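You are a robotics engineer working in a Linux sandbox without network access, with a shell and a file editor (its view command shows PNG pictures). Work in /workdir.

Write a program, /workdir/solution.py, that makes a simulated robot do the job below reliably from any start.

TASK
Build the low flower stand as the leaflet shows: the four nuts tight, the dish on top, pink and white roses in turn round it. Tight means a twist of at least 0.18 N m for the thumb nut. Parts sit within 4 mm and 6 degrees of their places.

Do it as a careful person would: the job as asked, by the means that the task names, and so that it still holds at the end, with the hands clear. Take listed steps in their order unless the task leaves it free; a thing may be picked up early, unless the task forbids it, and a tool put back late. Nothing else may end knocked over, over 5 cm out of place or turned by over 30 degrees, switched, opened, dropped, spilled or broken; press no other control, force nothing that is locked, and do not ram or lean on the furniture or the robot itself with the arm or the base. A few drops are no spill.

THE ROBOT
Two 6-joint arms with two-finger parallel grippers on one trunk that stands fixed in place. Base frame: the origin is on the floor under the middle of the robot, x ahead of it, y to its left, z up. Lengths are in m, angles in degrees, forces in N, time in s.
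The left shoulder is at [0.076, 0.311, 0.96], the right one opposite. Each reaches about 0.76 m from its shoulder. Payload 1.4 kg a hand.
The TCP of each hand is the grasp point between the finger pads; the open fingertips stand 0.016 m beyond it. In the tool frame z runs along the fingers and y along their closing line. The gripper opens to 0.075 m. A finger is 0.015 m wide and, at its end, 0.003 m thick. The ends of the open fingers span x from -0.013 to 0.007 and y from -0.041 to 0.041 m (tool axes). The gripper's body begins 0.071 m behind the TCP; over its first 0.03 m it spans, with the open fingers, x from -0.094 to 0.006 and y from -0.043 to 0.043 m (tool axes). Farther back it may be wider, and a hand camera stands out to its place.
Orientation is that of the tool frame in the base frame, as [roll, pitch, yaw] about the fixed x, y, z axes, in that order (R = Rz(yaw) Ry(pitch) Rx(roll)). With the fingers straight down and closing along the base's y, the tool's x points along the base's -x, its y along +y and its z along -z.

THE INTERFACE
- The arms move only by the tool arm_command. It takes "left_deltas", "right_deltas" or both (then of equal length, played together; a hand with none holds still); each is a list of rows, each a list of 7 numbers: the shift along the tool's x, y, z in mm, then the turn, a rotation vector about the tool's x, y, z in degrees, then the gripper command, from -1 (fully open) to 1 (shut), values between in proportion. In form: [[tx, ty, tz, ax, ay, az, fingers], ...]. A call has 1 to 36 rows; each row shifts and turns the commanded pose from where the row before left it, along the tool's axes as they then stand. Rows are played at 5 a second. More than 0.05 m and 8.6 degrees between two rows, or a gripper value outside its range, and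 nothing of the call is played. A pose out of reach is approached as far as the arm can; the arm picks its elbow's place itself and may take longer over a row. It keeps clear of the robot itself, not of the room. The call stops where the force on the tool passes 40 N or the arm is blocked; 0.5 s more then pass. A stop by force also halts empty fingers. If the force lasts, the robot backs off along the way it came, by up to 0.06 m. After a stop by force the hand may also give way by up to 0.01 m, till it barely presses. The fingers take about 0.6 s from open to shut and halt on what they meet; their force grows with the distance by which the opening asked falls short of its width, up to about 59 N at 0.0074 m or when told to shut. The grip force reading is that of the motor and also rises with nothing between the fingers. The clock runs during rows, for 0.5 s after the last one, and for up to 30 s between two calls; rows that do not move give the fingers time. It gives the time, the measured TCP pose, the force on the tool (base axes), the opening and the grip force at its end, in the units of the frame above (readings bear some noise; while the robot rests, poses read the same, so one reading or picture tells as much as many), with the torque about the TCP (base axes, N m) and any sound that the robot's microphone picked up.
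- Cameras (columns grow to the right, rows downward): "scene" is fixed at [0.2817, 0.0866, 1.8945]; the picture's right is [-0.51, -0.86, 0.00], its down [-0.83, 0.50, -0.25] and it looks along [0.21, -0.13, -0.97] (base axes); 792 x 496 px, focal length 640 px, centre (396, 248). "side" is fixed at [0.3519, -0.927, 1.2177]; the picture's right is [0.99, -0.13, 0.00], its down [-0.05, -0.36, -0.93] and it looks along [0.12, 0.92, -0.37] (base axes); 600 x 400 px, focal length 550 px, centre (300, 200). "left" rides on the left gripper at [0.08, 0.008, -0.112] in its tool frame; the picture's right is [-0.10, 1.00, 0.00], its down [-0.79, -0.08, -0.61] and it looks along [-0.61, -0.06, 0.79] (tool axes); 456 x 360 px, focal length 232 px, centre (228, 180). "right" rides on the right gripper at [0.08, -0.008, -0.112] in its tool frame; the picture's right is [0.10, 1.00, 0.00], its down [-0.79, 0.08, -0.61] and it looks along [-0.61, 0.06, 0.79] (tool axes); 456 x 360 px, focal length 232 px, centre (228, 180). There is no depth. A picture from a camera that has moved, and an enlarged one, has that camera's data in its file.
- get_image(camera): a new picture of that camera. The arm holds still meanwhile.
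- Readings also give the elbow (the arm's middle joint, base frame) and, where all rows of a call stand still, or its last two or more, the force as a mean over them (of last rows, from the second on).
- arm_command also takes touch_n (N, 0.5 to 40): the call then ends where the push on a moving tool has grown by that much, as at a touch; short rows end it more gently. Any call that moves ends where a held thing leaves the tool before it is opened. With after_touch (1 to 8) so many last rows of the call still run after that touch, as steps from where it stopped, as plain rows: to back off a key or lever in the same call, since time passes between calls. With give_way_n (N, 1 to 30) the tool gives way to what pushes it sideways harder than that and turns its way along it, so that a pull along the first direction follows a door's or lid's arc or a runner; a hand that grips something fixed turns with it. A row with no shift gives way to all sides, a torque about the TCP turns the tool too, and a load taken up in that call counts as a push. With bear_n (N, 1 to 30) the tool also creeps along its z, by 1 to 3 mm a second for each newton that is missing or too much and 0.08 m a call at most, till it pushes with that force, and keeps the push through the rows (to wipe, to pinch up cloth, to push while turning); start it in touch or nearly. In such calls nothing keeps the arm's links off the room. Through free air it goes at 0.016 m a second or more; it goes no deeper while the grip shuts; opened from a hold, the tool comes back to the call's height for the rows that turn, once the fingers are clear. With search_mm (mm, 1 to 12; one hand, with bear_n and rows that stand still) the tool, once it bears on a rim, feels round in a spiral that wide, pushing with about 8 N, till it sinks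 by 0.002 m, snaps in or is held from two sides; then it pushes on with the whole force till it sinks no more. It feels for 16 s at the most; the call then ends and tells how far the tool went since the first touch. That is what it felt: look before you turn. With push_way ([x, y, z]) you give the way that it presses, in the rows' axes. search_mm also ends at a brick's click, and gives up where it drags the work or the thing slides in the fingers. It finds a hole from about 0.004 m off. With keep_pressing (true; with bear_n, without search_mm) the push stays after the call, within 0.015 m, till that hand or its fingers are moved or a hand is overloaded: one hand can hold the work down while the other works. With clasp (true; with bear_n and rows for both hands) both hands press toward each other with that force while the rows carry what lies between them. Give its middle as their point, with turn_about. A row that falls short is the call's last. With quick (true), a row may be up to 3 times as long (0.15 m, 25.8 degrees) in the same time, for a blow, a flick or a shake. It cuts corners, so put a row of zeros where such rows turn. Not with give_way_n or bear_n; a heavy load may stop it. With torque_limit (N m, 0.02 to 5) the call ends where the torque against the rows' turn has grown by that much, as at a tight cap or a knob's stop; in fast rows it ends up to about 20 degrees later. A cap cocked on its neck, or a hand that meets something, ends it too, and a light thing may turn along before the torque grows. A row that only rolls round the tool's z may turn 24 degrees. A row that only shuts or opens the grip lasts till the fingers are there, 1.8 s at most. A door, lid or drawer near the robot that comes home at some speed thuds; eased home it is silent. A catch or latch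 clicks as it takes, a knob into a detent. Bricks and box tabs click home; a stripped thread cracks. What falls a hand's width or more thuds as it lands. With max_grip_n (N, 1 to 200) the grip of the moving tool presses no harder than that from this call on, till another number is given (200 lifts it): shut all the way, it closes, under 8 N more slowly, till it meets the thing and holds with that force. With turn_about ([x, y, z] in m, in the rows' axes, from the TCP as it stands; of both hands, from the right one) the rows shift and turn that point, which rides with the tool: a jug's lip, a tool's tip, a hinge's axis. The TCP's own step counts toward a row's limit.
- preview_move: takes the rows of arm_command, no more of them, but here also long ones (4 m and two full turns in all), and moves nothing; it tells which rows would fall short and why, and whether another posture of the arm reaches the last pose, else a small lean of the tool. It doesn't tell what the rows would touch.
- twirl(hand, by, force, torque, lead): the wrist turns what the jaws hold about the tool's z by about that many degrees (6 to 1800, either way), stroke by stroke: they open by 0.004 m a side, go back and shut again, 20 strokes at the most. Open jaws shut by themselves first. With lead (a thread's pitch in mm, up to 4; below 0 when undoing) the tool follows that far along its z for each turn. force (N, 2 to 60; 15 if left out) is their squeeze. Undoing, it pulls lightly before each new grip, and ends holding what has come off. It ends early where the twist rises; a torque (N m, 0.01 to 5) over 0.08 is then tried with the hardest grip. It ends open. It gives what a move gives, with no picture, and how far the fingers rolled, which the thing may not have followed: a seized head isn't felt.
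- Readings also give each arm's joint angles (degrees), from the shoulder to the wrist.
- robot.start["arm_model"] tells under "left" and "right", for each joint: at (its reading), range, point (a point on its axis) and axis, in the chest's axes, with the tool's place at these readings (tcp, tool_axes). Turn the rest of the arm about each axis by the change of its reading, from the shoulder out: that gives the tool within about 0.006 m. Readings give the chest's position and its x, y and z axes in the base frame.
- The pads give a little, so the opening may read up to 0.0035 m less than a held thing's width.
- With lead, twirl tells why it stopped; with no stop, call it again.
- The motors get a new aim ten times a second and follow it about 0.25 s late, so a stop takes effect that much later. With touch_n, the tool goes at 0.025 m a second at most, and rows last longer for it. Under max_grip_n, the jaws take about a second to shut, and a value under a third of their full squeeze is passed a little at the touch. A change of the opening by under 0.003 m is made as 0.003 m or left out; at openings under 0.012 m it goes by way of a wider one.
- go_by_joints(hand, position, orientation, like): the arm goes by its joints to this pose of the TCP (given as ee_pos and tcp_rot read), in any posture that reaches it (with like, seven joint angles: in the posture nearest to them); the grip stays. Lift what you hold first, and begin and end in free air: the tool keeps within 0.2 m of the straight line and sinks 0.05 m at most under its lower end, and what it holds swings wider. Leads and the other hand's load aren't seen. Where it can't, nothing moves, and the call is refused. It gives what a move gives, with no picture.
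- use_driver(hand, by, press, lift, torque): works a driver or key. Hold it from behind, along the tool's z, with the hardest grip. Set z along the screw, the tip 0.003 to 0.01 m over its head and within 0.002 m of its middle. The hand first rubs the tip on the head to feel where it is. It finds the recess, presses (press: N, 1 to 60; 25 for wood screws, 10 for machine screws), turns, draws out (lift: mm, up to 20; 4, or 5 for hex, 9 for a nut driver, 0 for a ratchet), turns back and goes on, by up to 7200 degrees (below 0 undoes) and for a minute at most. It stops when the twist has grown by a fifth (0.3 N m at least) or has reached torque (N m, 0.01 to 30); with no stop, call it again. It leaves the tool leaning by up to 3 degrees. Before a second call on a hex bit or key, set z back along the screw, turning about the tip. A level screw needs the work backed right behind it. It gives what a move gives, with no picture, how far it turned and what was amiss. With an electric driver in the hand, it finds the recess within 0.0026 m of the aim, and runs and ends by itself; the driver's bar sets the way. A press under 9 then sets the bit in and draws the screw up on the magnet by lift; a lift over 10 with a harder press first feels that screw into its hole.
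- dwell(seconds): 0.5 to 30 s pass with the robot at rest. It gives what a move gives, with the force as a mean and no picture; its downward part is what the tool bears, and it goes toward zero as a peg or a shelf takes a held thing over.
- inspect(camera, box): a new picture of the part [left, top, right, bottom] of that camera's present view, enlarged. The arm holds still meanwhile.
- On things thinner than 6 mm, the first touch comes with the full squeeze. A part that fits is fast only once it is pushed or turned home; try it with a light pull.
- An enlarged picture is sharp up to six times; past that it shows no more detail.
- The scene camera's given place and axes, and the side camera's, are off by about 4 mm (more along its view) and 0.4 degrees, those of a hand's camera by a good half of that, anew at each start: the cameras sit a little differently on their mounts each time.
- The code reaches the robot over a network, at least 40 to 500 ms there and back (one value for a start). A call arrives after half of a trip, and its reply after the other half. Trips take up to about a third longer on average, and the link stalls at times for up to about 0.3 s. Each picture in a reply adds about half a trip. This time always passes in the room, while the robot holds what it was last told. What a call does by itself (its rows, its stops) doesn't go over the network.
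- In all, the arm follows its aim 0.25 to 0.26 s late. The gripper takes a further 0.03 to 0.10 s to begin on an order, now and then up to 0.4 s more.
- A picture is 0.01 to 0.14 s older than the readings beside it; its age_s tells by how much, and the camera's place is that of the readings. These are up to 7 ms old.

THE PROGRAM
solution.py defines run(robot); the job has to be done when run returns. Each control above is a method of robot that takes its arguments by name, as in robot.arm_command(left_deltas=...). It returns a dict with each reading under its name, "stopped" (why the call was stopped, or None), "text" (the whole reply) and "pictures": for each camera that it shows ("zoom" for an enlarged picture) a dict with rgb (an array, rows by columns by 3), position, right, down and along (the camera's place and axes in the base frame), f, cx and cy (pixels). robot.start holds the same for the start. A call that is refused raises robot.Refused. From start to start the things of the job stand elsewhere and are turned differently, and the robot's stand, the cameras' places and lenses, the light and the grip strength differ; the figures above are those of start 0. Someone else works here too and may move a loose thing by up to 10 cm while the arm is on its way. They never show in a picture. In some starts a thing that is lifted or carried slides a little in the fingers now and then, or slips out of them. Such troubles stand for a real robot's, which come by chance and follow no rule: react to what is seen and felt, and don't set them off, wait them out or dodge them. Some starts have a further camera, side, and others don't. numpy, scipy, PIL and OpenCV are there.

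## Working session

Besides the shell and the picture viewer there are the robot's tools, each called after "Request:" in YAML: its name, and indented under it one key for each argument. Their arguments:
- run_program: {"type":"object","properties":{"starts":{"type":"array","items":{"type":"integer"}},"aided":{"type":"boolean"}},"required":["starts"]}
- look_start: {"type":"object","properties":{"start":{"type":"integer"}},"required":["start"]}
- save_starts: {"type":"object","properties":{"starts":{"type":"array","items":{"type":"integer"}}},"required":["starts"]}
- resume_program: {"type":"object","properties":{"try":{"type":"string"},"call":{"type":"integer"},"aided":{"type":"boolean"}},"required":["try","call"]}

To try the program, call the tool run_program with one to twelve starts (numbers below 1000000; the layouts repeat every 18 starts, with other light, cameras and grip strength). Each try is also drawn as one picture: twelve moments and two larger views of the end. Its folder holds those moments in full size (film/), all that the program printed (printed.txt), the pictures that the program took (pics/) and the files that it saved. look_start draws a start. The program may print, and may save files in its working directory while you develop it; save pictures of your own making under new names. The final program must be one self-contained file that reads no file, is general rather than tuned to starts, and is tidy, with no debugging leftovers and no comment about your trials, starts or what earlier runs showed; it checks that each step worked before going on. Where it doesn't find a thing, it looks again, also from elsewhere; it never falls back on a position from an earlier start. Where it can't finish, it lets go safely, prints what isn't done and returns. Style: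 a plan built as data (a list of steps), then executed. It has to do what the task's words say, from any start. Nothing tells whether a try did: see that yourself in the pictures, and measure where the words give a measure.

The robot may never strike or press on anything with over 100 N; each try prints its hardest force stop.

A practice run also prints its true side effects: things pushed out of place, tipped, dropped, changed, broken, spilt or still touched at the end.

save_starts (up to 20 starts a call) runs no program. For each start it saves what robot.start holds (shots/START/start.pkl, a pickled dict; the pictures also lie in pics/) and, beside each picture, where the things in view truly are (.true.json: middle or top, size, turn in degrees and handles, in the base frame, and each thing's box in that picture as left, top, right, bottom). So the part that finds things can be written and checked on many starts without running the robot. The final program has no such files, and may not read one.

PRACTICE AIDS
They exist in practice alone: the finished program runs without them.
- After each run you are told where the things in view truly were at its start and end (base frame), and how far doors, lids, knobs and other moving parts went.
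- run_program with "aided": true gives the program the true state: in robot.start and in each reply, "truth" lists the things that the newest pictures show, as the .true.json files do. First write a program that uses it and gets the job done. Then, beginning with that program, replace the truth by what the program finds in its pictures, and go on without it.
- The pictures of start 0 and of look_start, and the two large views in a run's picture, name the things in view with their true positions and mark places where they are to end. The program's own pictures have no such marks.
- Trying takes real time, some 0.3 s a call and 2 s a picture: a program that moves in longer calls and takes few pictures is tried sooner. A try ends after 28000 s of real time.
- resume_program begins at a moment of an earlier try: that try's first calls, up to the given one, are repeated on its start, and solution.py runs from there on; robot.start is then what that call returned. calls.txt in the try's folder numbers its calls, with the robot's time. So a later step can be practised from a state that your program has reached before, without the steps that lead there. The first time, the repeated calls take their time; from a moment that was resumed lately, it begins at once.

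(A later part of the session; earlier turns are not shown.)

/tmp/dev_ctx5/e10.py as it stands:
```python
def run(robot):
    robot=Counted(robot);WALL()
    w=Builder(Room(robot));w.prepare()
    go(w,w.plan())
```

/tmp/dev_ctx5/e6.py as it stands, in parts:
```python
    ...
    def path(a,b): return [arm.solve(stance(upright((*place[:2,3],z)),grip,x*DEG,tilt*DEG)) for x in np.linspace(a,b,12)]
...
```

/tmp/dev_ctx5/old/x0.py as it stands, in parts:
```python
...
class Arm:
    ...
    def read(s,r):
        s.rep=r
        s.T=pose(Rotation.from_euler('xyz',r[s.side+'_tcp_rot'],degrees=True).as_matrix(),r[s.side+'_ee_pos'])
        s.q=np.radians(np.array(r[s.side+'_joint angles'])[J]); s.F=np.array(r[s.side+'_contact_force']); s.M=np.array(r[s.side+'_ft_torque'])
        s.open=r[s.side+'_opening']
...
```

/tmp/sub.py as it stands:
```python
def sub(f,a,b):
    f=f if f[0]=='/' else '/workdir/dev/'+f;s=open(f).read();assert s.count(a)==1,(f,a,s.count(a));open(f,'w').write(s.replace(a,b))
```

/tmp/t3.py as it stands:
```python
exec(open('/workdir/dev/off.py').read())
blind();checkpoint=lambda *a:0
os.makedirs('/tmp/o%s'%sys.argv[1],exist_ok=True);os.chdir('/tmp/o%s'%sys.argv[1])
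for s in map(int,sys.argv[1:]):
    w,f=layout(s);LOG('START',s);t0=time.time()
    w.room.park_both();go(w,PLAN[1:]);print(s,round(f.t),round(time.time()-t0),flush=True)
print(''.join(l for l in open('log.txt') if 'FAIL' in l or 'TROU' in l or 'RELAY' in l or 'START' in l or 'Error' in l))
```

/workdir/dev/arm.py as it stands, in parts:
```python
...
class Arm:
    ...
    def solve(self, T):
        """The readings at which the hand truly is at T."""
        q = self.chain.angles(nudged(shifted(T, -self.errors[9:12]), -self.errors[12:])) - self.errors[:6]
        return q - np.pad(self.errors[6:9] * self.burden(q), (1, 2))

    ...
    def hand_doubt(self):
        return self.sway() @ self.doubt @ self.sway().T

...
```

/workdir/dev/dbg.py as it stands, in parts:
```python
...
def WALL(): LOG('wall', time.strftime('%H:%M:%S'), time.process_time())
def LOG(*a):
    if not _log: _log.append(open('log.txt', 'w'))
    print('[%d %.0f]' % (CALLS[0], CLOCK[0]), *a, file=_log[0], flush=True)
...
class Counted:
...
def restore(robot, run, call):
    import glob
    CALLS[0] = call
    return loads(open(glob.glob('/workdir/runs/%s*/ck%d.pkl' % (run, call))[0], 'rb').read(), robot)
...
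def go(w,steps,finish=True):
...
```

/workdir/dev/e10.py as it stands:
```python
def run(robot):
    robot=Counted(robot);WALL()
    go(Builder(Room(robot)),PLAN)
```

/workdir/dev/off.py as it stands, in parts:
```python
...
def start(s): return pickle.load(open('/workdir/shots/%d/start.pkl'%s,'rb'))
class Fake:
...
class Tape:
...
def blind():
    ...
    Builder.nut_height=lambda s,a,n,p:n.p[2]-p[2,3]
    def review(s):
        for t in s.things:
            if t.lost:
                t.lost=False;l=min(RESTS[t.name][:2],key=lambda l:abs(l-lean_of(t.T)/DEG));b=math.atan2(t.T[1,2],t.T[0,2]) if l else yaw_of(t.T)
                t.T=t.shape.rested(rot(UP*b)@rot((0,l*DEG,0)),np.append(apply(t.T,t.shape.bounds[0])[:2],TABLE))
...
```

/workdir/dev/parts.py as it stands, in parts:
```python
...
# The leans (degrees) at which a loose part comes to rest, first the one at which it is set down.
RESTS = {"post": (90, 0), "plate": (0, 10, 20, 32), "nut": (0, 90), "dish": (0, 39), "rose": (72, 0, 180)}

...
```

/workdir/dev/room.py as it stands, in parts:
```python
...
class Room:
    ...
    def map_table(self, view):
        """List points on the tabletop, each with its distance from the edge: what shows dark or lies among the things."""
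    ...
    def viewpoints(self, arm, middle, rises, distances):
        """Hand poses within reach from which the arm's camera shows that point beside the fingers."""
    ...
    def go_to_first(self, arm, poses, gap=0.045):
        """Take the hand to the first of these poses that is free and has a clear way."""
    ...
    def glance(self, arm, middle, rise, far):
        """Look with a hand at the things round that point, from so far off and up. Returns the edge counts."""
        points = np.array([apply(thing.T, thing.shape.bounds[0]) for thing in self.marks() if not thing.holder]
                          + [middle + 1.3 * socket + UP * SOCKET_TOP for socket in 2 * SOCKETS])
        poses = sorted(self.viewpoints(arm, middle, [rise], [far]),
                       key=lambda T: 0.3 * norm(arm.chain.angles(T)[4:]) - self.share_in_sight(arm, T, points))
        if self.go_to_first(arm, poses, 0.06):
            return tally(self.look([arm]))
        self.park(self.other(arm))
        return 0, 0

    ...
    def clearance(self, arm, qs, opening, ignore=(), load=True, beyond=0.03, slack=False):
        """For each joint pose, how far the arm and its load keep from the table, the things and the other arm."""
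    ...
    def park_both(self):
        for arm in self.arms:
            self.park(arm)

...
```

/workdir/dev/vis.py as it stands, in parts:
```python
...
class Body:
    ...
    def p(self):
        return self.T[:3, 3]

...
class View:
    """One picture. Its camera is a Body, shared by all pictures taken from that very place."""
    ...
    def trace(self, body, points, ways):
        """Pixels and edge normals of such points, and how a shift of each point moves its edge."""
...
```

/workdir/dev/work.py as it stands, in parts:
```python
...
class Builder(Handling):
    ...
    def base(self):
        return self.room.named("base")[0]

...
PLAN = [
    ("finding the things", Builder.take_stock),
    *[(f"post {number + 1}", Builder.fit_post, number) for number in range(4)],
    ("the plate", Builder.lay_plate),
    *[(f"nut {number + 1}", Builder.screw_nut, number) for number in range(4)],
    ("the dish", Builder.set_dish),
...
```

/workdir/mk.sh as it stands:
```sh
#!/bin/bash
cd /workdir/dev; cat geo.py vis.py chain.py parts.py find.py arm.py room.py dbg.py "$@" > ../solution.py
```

View /tmp/m.jpg

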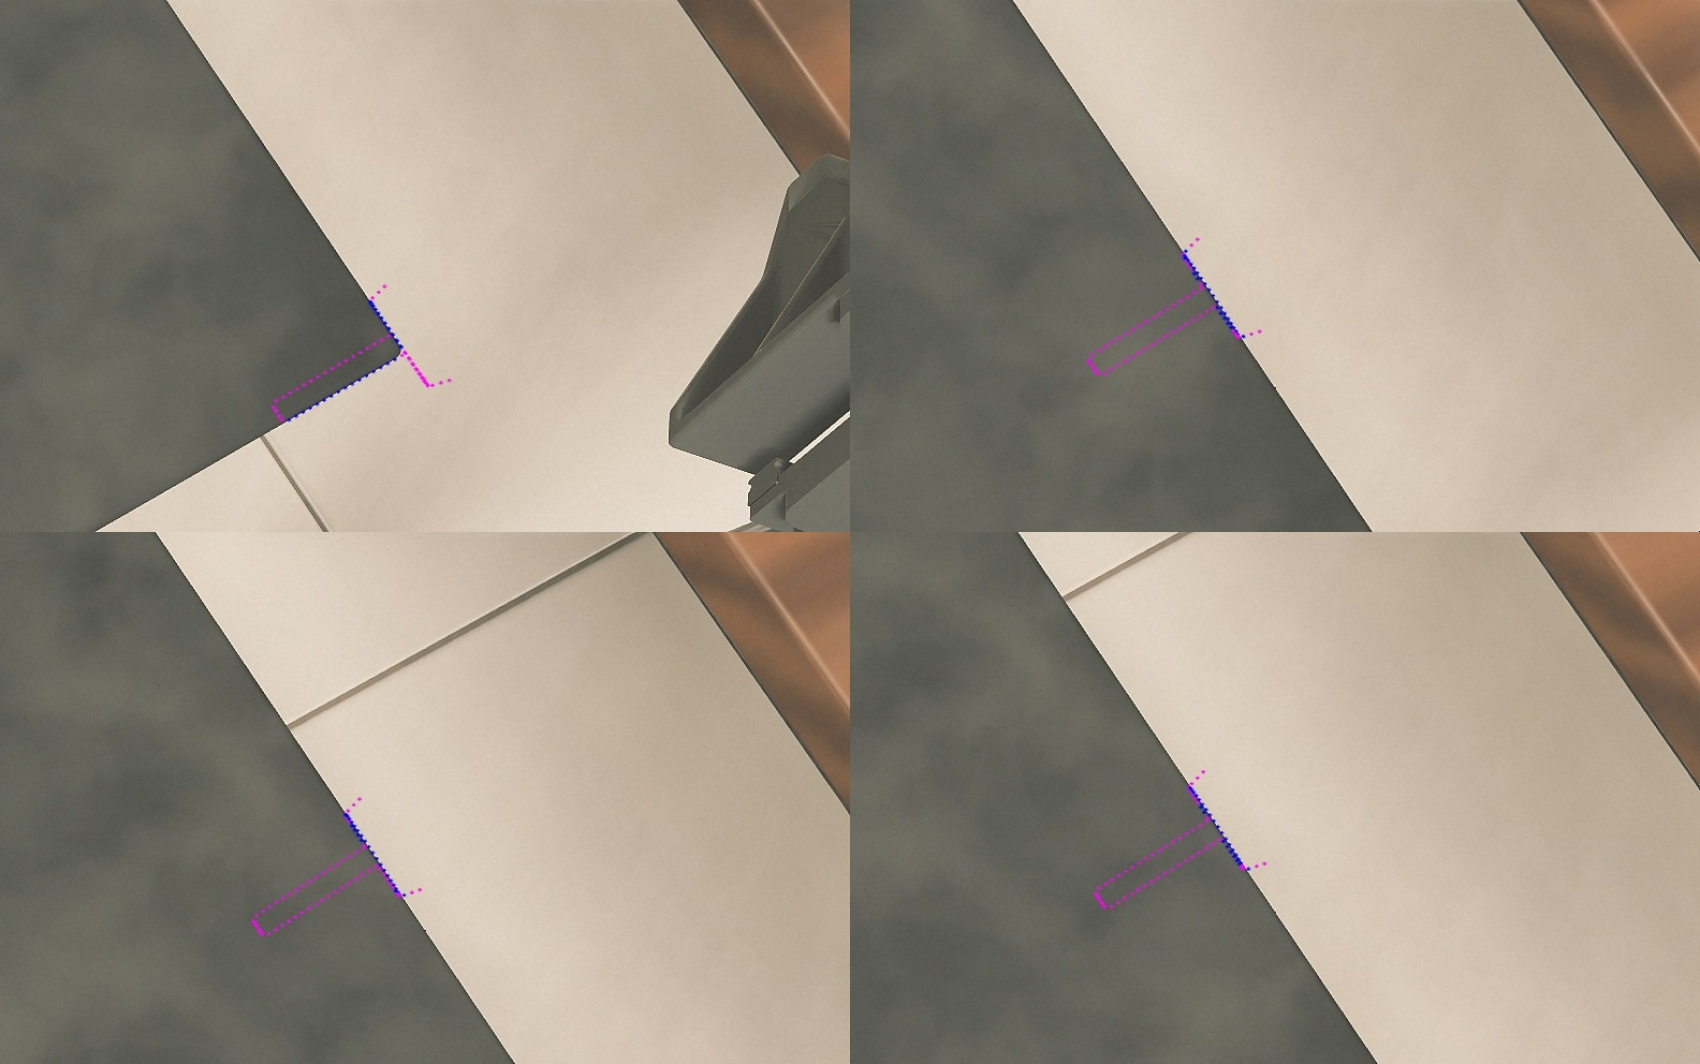

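```bash
cd /workdir; cat > /tmp/t8.py <<'E'
exec(open('/workdir/dev/off.py').read())
os.makedirs('/tmp/o7',exist_ok=True);os.chdir('/tmp/o7')
for run,c in (('030_start43',941),('030_start41',None),('030_start44',None),('030_start45',None),('030_start46',None),('030_start48',None),('030_start51',None),('030_start52',None),('030_start42',None)):
    c=c or max(int(os.path.basename(f)[2:-4]) for f in glob.glob('/workdir/runs/%s/ck*'%run))
    w=restore(Fake(start(0)),run,c);room=w.room;out=[]
    for rise,far in [(25,.33),(50,.4),(25,.26),(35,.3),(15,.3),(45,.33)]:
        for arm in room.arms:
            P=list(room.viewpoints(arm,w.base.p,[rise],[far]))
            g=room.clearance(arm,[arm.solve(T) for T in P],arm.opening,beyond=.065) if P else np.zeros(1)
            out.append('%d/%d/%d'%((g>.06).sum(),(g>.03).sum(),len(P)))
        out.append('|')
    print(run,*out)
E
OMP_NUM_THREADS=1 python /tmp/t8.py
```

```text
030_start43 0/21/24 0/22/24 | 0/11/15 0/14/17 | 0/0/26 0/0/26 | 0/0/23 0/0/24 | 0/10/25 0/11/25 | 0/0/20 0/0/20 |
030_start41 0/21/21 0/21/21 | 0/11/11 0/10/10 | 0/0/21 0/0/21 | 0/0/21 0/0/20 | 0/11/24 1/19/22 | 0/0/17 0/0/15 |
030_start44 0/25/25 0/23/24 | 0/17/17 0/17/17 | 0/0/26 0/0/26 | 0/0/24 0/0/24 | 0/11/25 0/17/25 | 0/0/20 0/0/20 |
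030_start45 0/25/25 0/24/24 | 0/17/17 0/17/17 | 0/0/26 0/0/26 | 0/0/24 0/0/24 | 0/12/25 0/18/25 | 0/0/21 0/0/20 |
030_start46 0/24/24 0/25/25 | 0/17/17 0/17/17 | 0/0/26 0/0/26 | 0/0/24 0/0/24 | 0/12/25 0/20/25 | 0/0/20 0/0/20 |
030_start48 0/24/24 0/23/24 | 0/17/17 0/17/17 | 0/0/26 0/0/26 | 0/0/24 0/0/24 | 1/12/25 0/18/25 | 0/0/20 0/0/20 |
030_start51 0/24/24 0/24/24 | 0/17/17 0/16/16 | 0/0/26 0/0/26 | 0/0/24 0/0/24 | 1/9/25 1/20/24 | 0/0/20 0/0/20 |
030_start52 0/25/25 0/24/24 | 0/21/21 0/13/13 | 0/0/26 0/0/24 | 0/0/26 0/0/24 | 0/15/25 0/21/22 | 0/0/25 0/0/18 |
030_start42 0/25/25 0/21/23 | 0/17/17 0/16/16 | 0/0/26 0/0/24 | 0/0/25 0/0/24 | 1/11/25 0/15/24 | 0/0/21 0/0/19 |
```

```bash
cd /workdir; cat > /tmp/ed.py <<'E'
exec(open('/tmp/sub.py').read())
sub('room.py','''        if self.go_to_first(arm, poses, 0.06):''','''        if self.go_to_first(arm, poses, min(0.03 + 2 * math.sqrt(np.trace(arm.hand_doubt()[:3, :3])), 0.06)):''')
E
python /tmp/ed.py
cat > dev/e13.py <<'E'
def run(robot):
    robot=Counted(robot);WALL()
    r0=restore(robot,'030_start43',26).room;L=r0.lenses[r0.scene]
    r0.map_table(View(dict(rgb=cv2.imread('/workdir/runs/030_start43/pics/009_scene.png')[:,:,::-1],f=L.f,cx=L.centre[0]+.5,cy=L.centre[1]+.5),r0.scene,[]))
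    w=restore(robot,'030_start43',941);room=w.room
    room.earlier=room.earlier[0].astype(np.float32);room.tabletop=r0.tabletop
    LOG([np.sqrt(np.trace(a.hand_doubt()[:3,:3])) for a in room.arms+r0.arms])
    go(w,PLAN[-5:-3],False)
E
./mk.sh work.py e13.py; ls runs/030_start43/pics/*_scene.png | head -3
```

```text
runs/030_start43/pics/000_scene.png
runs/030_start43/pics/009_scene.png
runs/030_start43/pics/034_scene.png
```

Request:
resume_program:
  try: "030_start43"
  call: 941

```text
start 43: the program ran to its end; ended at 2160 s after 106 calls; force stops 0; side effects: none; picture: runs/032_start43/film.png
truly, at the start (base frame, m): gilt post middle [0.68, 0.14, 0.84], turned -101.0 degrees; gilt post middle [0.627, 0.15, 0.84], turned -101.0 degrees; gilt post middle [0.574, 0.16, 0.84], turned -101.0 degrees; gilt post middle [0.521, 0.17, 0.84], turned -101.0 degrees; gilt top plate middle [0.642, 0.337, 0.751], turned -102.0 degrees; flower dish middle [0.647, -0.213, 0.792], turned -88.0 degrees; pink silk rose middle [0.513, -0.196, 0.776], turned -101.0 degrees; white silk rose middle [0.454, -0.185, 0.776], turned -101.0 degrees; pink silk rose middle [0.501, -0.255, 0.776], turned -101.0 degrees; white silk rose middle [0.442, -0.244, 0.776], turned -101.0 degrees; pink silk rose middle [0.489, -0.314, 0.776], turned -101.0 degrees; white silk rose middle [0.43, -0.302, 0.776], turned -101.0 degrees; pink silk rose middle [0.477, -0.373, 0.776], turned -101.0 degrees; white silk rose middle [0.419, -0.361, 0.776], turned -101.0 degrees; thumb nut middle [0.396, 0.231, 0.751], turned -111.0 degrees; thumb nut middle [0.417, 0.356, 0.751], turned -59.0 degrees
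truly, at the end (base frame, m): gilt post middle [0.474, -0.066, 0.836], turned -93.0 degrees; gilt post middle [0.474, 0.066, 0.836], turned -92.0 degrees; gilt post middle [0.606, -0.065, 0.836], turned -90.0 degrees; gilt post middle [0.606, 0.066, 0.836], turned -92.0 degrees; gilt top plate middle [0.54, 0.0, 0.925], turned -179.0 degrees; flower dish middle [0.539, 0.0, 0.969], turned -87.0 degrees; pink silk rose middle [0.592, 0.025, 0.979], turned -147.0 degrees; white silk rose middle [0.558, 0.054, 0.979], turned -64.0 degrees; pink silk rose middle [0.565, -0.052, 0.979], turned -138.0 degrees; white silk rose middle [0.439, -0.242, 0.776], turned -100.0 degrees; pink silk rose middle [0.487, -0.025, 0.979], turned -147.0 degrees; white silk rose middle [0.429, -0.301, 0.776], turned -100.0 degrees; pink silk rose middle [0.514, 0.052, 0.979], turned -73.0 degrees; white silk rose middle [0.484, 0.018, 0.979], turned 55.0 degrees; thumb nut middle [0.606, 0.066, 0.928], turned -126.0 degrees; thumb nut middle [0.474, 0.066, 0.928], turned -58.0 degrees
```

```bash
cd /workdir; grep -v "lock\|  stand\|settle \[" runs/032_start43/log.txt | cut -c1-180 | head -60
```

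```text
[0 0] wall 12:18:19 0.441146954
[941 0] [np.float64(0.001956412346523375), np.float64(0.0020801463054955526), np.float64(0.0007744918289838564), np.float64(0.0007636183359788165)]
[941 0] CHECKPOINT the white rose in hole 2
[943 0]   closer rose rack 238 279 [-0. -0. -0. -0. -0.  0.]
[944 0]   peak (399, 328) 48.4
[945 0]   identify (399, 328) 0.0 [(0.86, 64), (0.32, 67), (0.28, 70), (0.28, 74), (0.28, 74)]
[945 0] SEARCH rose scene [0.   0.86] (array([0.39, 0.03, 0.74]), 64)
[945 0] fetch rose left 0.8 [0.39 0.03 0.74] 48
[947 1954] route left 0.04 0.04 [30. 30.]
[950 1966] look [('rose', [(29, 29)], array([-0.29,  0.68, -1.22, -0.63,  0.55,  0.22]))]
[952 1969] look [('rose', [(30, 29)], array([-0.1 , -0.36, -1.54, -0.67,  0.57,  0.2 ]))]
[955 1977] settle miss [ 0.75 -0.54  1.43 -0.07 -0.18  0.09] [ 0.07 -0.18 -0.19  0.13  0.09 -0.09]
[956 1978] shut 0.0368 15.7 [ 0.94 -1.    1.7  -0.2  -0.19 -0.03]
[957 1980] lifted 0.0366 15.5
[958 1982] route by search left 1
[959 1990] watch -0.04 1.87
[959 1990] route right 0 0 [30. 30.]
[960 1991] route right 0 0 [30. 30.]
[963 1997] look [('rose', [(60, 46), (40, 29)], array([-4.  ,  2.56, -0.3 ,  3.54,  5.05,  0.  ]))]
[965 1997] look [('dish', [(127, 102), (151, 124)], array([ 0.09, -0.13,  0.  , -0.  ,  0.  , -0.22]))]
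[965 1997] dish [ 0.55 -0.    0.92] 0.7596088767228679
[969 2006] look [('rose', [(54, 42), (38, 28)], array([-0.22,  0.03, -0.13,  0.16,  0.81, -0.  ]))]
[969 2006] hover [ 0.17 -0.43 -0.26  0.07 -0.85 -0.16] [ 0.02 -0.19 -0.13  0.04  0.05  0.02]
[970 2012] dipped [ 4.89 -0.16 -2.2  -0.58 -1.03  0.13]
[973 2014] look [('rose', [(62, 42), (36, 30)], array([-0.36,  0.11, -0.03,  0.11,  0.62, -0.01]))]
[976 2017] look [('rose', [(56, 40), (38, 27)], array([ 0.02, -0.03,  0.  , -0.08, -0.17, -0.  ]))]
[976 2017] hover [-1.21 -0.75 -0.29  0.1   0.04  0.05] [ 0.02 -0.19 -0.13  0.04  0.05  0.02]
[979 2023] look [('rose', [(56, 44), (38, 28)], array([ 0.05, -0.05,  0.01, -0.12, -0.06,  0.  ]))]
[979 2023] hover [-0.85 -1.31  0.2   0.16 -0.1  -0.06] [-0.05 -0.27 -0.01 -0.07  0.11  0.03]
[982 2028] look [('rose', [(55, 42), (37, 28)], array([ 0.08, -0.03, -0.05,  0.04, -0.09,  0.  ]))]
[982 2028] hover [-0.71  0.37 -1.27  0.18  0.18 -0.01] [-0.1  -0.23  0.01 -0.03  0.17  0.06]
[983 2034] dipped [ 0.9   1.02 -5.3  -0.05 -0.08 -0.2 ]
[984 2037] sunk [-1.25  2.73 -0.68  0.6   0.46 -0.1 ]
[987 2038] look [('rose', [(23, 20), (13, 10)], array([ 0.37, -0.03, -0.03,  0.37,  0.01, -0.  ]))]
[987 2038] sits rose [-0.64  0.32  0.51  0.66  0.17 -0.22]
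[991 2045] look [('rose', [(22, 20), (13, 10)], array([-0.37, -0.07,  0.58,  0.1 , -0.25, -0.  ]))]
[991 2045] left rose 30 35
[991 2045] sits rose [-0.37 -0.07  0.58  0.1  -0.25 -0.  ]
[991 2045] DONE the white rose in hole 2 2045
[991 2045] CHECKPOINT the white rose in hole 4
[992 2048] route left 0 0 [10.07 30.  ]
[994 2056] route right 0 0 [30. 30.]
[997 2062]   closer rose rack 240 279 [-0.  0. -0. -0. -0.  0.]
[997 2062] fetch rose right 0.81 [ 0.42 -0.36  0.75] 45
[999 2067] route right 0 0 [30.   22.39]
[1001 2072] look [('rose rack', [(80, 80)], array([-0.16,  0.27,  0.  , -0.  , -0.  ,  0.11])), ('rose', [(17, 11)], array([-0.18,  0.52, -0.  , -0.24, -0.13, -0.  ]))]
[1003 2075] look [('rose rack', [(75, 74)], array([ 0.19, -1.26, -0.  , -0.  , -0.  , -0.26])), ('rose', [(15, 7)], array([-0.02,  0.13, -0.  , -0.07, -0.04, -0.  ]))]
[1006 2083] settle miss [-0.76 -0.52  1.02  0.06  0.07 -0.17] [-0.11 -0.29  0.01  0.02 -0.05 -0.03]
[1007 2084] shut 0.0366 12.8 [-0.56 -0.61  0.93  0.06  0.07 -0.27]
[1008 2086] lifted 0.0366 11.8
[1009 2088] route right 0.23 0.04 [17.74 12.49]
[1011 2099] watch -0.09 2.4
[1011 2099] route left 0 0 [30. 30.]
[1012 2100] route left 0 0 [30. 30.]
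[1015 2107] look [('rose', [(57, 46), (42, 29)], array([ 0.7 ,  1.48, -0.62,  0.06, -0.29,  0.  ]))]
[1017 2107] look [('dish', [(105, 69), (139, 119)], array([ 0.33,  0.27,  0.  , -0.  ,  0.  ,  1.19]))]
[1017 2107] dish [ 0.55 -0.    0.92] 1.947129735918993
[1023 2122] look [('rose', [(49, 36), (38, 27)], array([-0.25, -0.57, -0.09, -0.57,  0.35, -0.  ]))]
[1023 2122] hover [ 0.59  0.85 -0.82  0.65 -0.18 -0.1 ] [ 0.04 -0.15 -0.08 -0.11  0.01  0.06]
[1024 2127] dipped [ 1.25  3.54 -2.35  0.54 -0.58  0.07]
```

```bash
cd /workdir; sed -i 's/"rose": (72, 0, 180)/"rose": (66, 0, 180)/' dev/parts.py; python - <<'E'
import re,glob
for f in sorted(glob.glob('runs/030*/log.txt')):
    out=[];cur=[]
    for l in open(f):
        if 'fetch rose' in l: p=l.split();cur=[p[4][0]+p[-1]]
        if 'dipped' in l: v=[float(x) for x in re.findall(r'-?\d+\.\d*',l.split('dipped')[1])];cur.append('(%.0f,%.0f,%.0f)'%tuple(v[:3]))
        if 'DONE the' in l and 'rose' in l: out.append(''.join(cur))
    if out: print(f[14:16],' '.join(out))
E
for k in "entered" ; do grep -h "$k" runs/030*/log.txt | sed 's/.*entered//' | tr -d '[]' | awk '{printf "(%.0f,%.0f,%.0f) ",$1,$2,$3}'; done; echo; grep -h "sits" runs/030*/log.txt | grep -v rose | sed 's/.*sits//' | tr -d '[]' | awk '{ if ($2*$2+$3*$3>6.25 || $4>1.8 || $4<-3.5 || $5*$5+$6*$6>6.25) print }'
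```

```text
41 l70(0,0,-15) r60(4,3,-1)(-0,1,-7) r45(-0,-1,-10) r55(3,3,-2)(3,4,-2)(5,3,-2)(3,2,-2)(1,2,-7) l50(5,-1,-2)(-0,1,-9) r50(0,-0,-14) l55(0,1,-10) r65(-1,1,-9)
42 l60(1,1,-14) r55(-1,1,-7) r40(-1,1,-10) r50(0,1,-7) l45(0,0,-9) r45(-1,1,-10) r50(-1,1,-9) r60(3,2,-3)(-1,0,-11)
43 l65(1,-0,-7) r50(-1,1,-10) r40(-1,1,-7) r50(1,2,-5)
44 l65(1,1,-7) r50(-0,1,-10) r40(-1,0,-10) r45(0,0,-6) l45(0,0,-12) r40(-1,1,-10) r40(-2,-1,-10)(-1,1,-10) r55(-1,-0,-10)
45 l65(1,1,-11)(-0,1,-12) r55(-0,-0,-10) r40(-1,-1,-8) r50(2,3,-2)(-0,1,-9) l45(-0,-0,-9) r45(-1,-1,-11) r45(0,1,-9) r60(3,2,-2)(-1,0,-9)
46 l65(0,1,-10) r50(-1,0,-10) r40(-0,0,-7) r50(-0,1,-8) l45(1,0,-11) r45(-1,1,-9)(-1,2,-6) r50(3,1,-2)(-0,1,-9) r60(-0,1,-15)
48 l65(2,2,-8) r50(-0,2,-7) r40(-0,0,-9) r50(5,3,-2)(0,1,-8) l45(1,2,-9) r45(-2,-0,-15) r50(-1,-0,-10) r60(0,1,-5)
51 l65(2,1,-5) r50(-2,-0,-11) r40(1,-1,-7) r50(0,0,-10) l45(0,0,-6) r45(-0,1,-9) r50(-1,-1,-10) r60(0,0,-7)
52 l65(5,-0,-2)(-0,2,-12) r60(-0,1,-6) r40(1,-0,-12) r55(-0,1,-8) l45(-0,1,-11) r50(-1,2,-10) l45(1,1,-10) r60(-1,-1,-9)
(-4,-2,-11) (-2,-1,-5) (-4,3,-1) (-2,-1,-12) (-3,-1,-6) (-5,-13,-0) (-3,2,0) (-1,-1,-14) (-2,0,-8) (-2,-1,-12) (-2,-0,-7) (-5,4,-1) (-1,-1,-14) (-2,-2,-8) (-1,-1,-8) (-3,-1,-6) (-3,-13,-0) (-4,4,-1) (-2,-1,-14) (-2,-1,-9) (-3,-12,0) (-2,-2,-10) (-2,-1,-9) (-2,-0,-9) (-2,-1,-9) (-2,-1,-9) (-1,-1,-10) (-2,0,-7) (-2,-0,-12) (-1,-0,-7) (-1,-1,-14) (-2,-1,-7) (-3,-1,-8) (-5,4,-1) (-2,-1,-10) (-2,-2,-6) (-4,0,-9) (-1,-1,-4) (-2,-1,-6) (-2,-2,-8) (-1,-1,-6) (-0,-1,-15) (-2,-1,-10) (-3,2,-1) (-1,-1,-10) (-2,-1,-7) (-2,-1,-6) (-1,0,-9) (-5,-3,-0) (-1,-1,-14) (-1,-1,-7) (-2,-1,-6) (-3,-1,-8) (-1,-2,-10) (-2,-1,-8) (-5,4,-0) (-2,-1,-13) (-4,-2,-6) (-4,5,-0) (-1,-1,-9) (-2,-1,-8) (-5,4,-0) (-1,-1,-11) 
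 nut -1.76  0.42  5.09  0.39 -0.16 -0.4 
 nut -0.52  1.19  4.59  0.24 -0.93  0.11
 nut -0.38  0.44  4.53  0.5  -0.09  0.15
 nut -0.13  1.12  4.6   0.18  0.17  0.11
 nut -0.37  1.55  4.6  -0.07 -0.11  0.21
 nut -2.2   2.37  5.15  0.36  0.83  0.04
```

```bash
cd /workdir; python - <<'E'
exec(open('/tmp/sub.py').read())
sub('off.py',"    def review(s):\n","    def review(s):\n        s.park_both()\n")
E
./mk.sh work.py e10.py; export OMP_NUM_THREADS=1; (timeout 550 python /tmp/t3.py 7 12 13 > /tmp/a.txt 2>&1 &  timeout 550 python /tmp/t3.py 15 17 3 > /tmp/b.txt 2>&1; wait); cat /tmp/a.txt /tmp/b.txt; ls shots
```

```text
7 2071 73
12 2061 70
13 2059 67
[0 0] START 7
[0 0] START 12
[0 0] START 13

15 2062 69
17 2087 69
3 2092 76
[0 0] START 15
[0 0] START 17
[0 0] START 3

0
1
10
11
12
13
14
15
16
17
2
3
4
5
6
7
8
9
```

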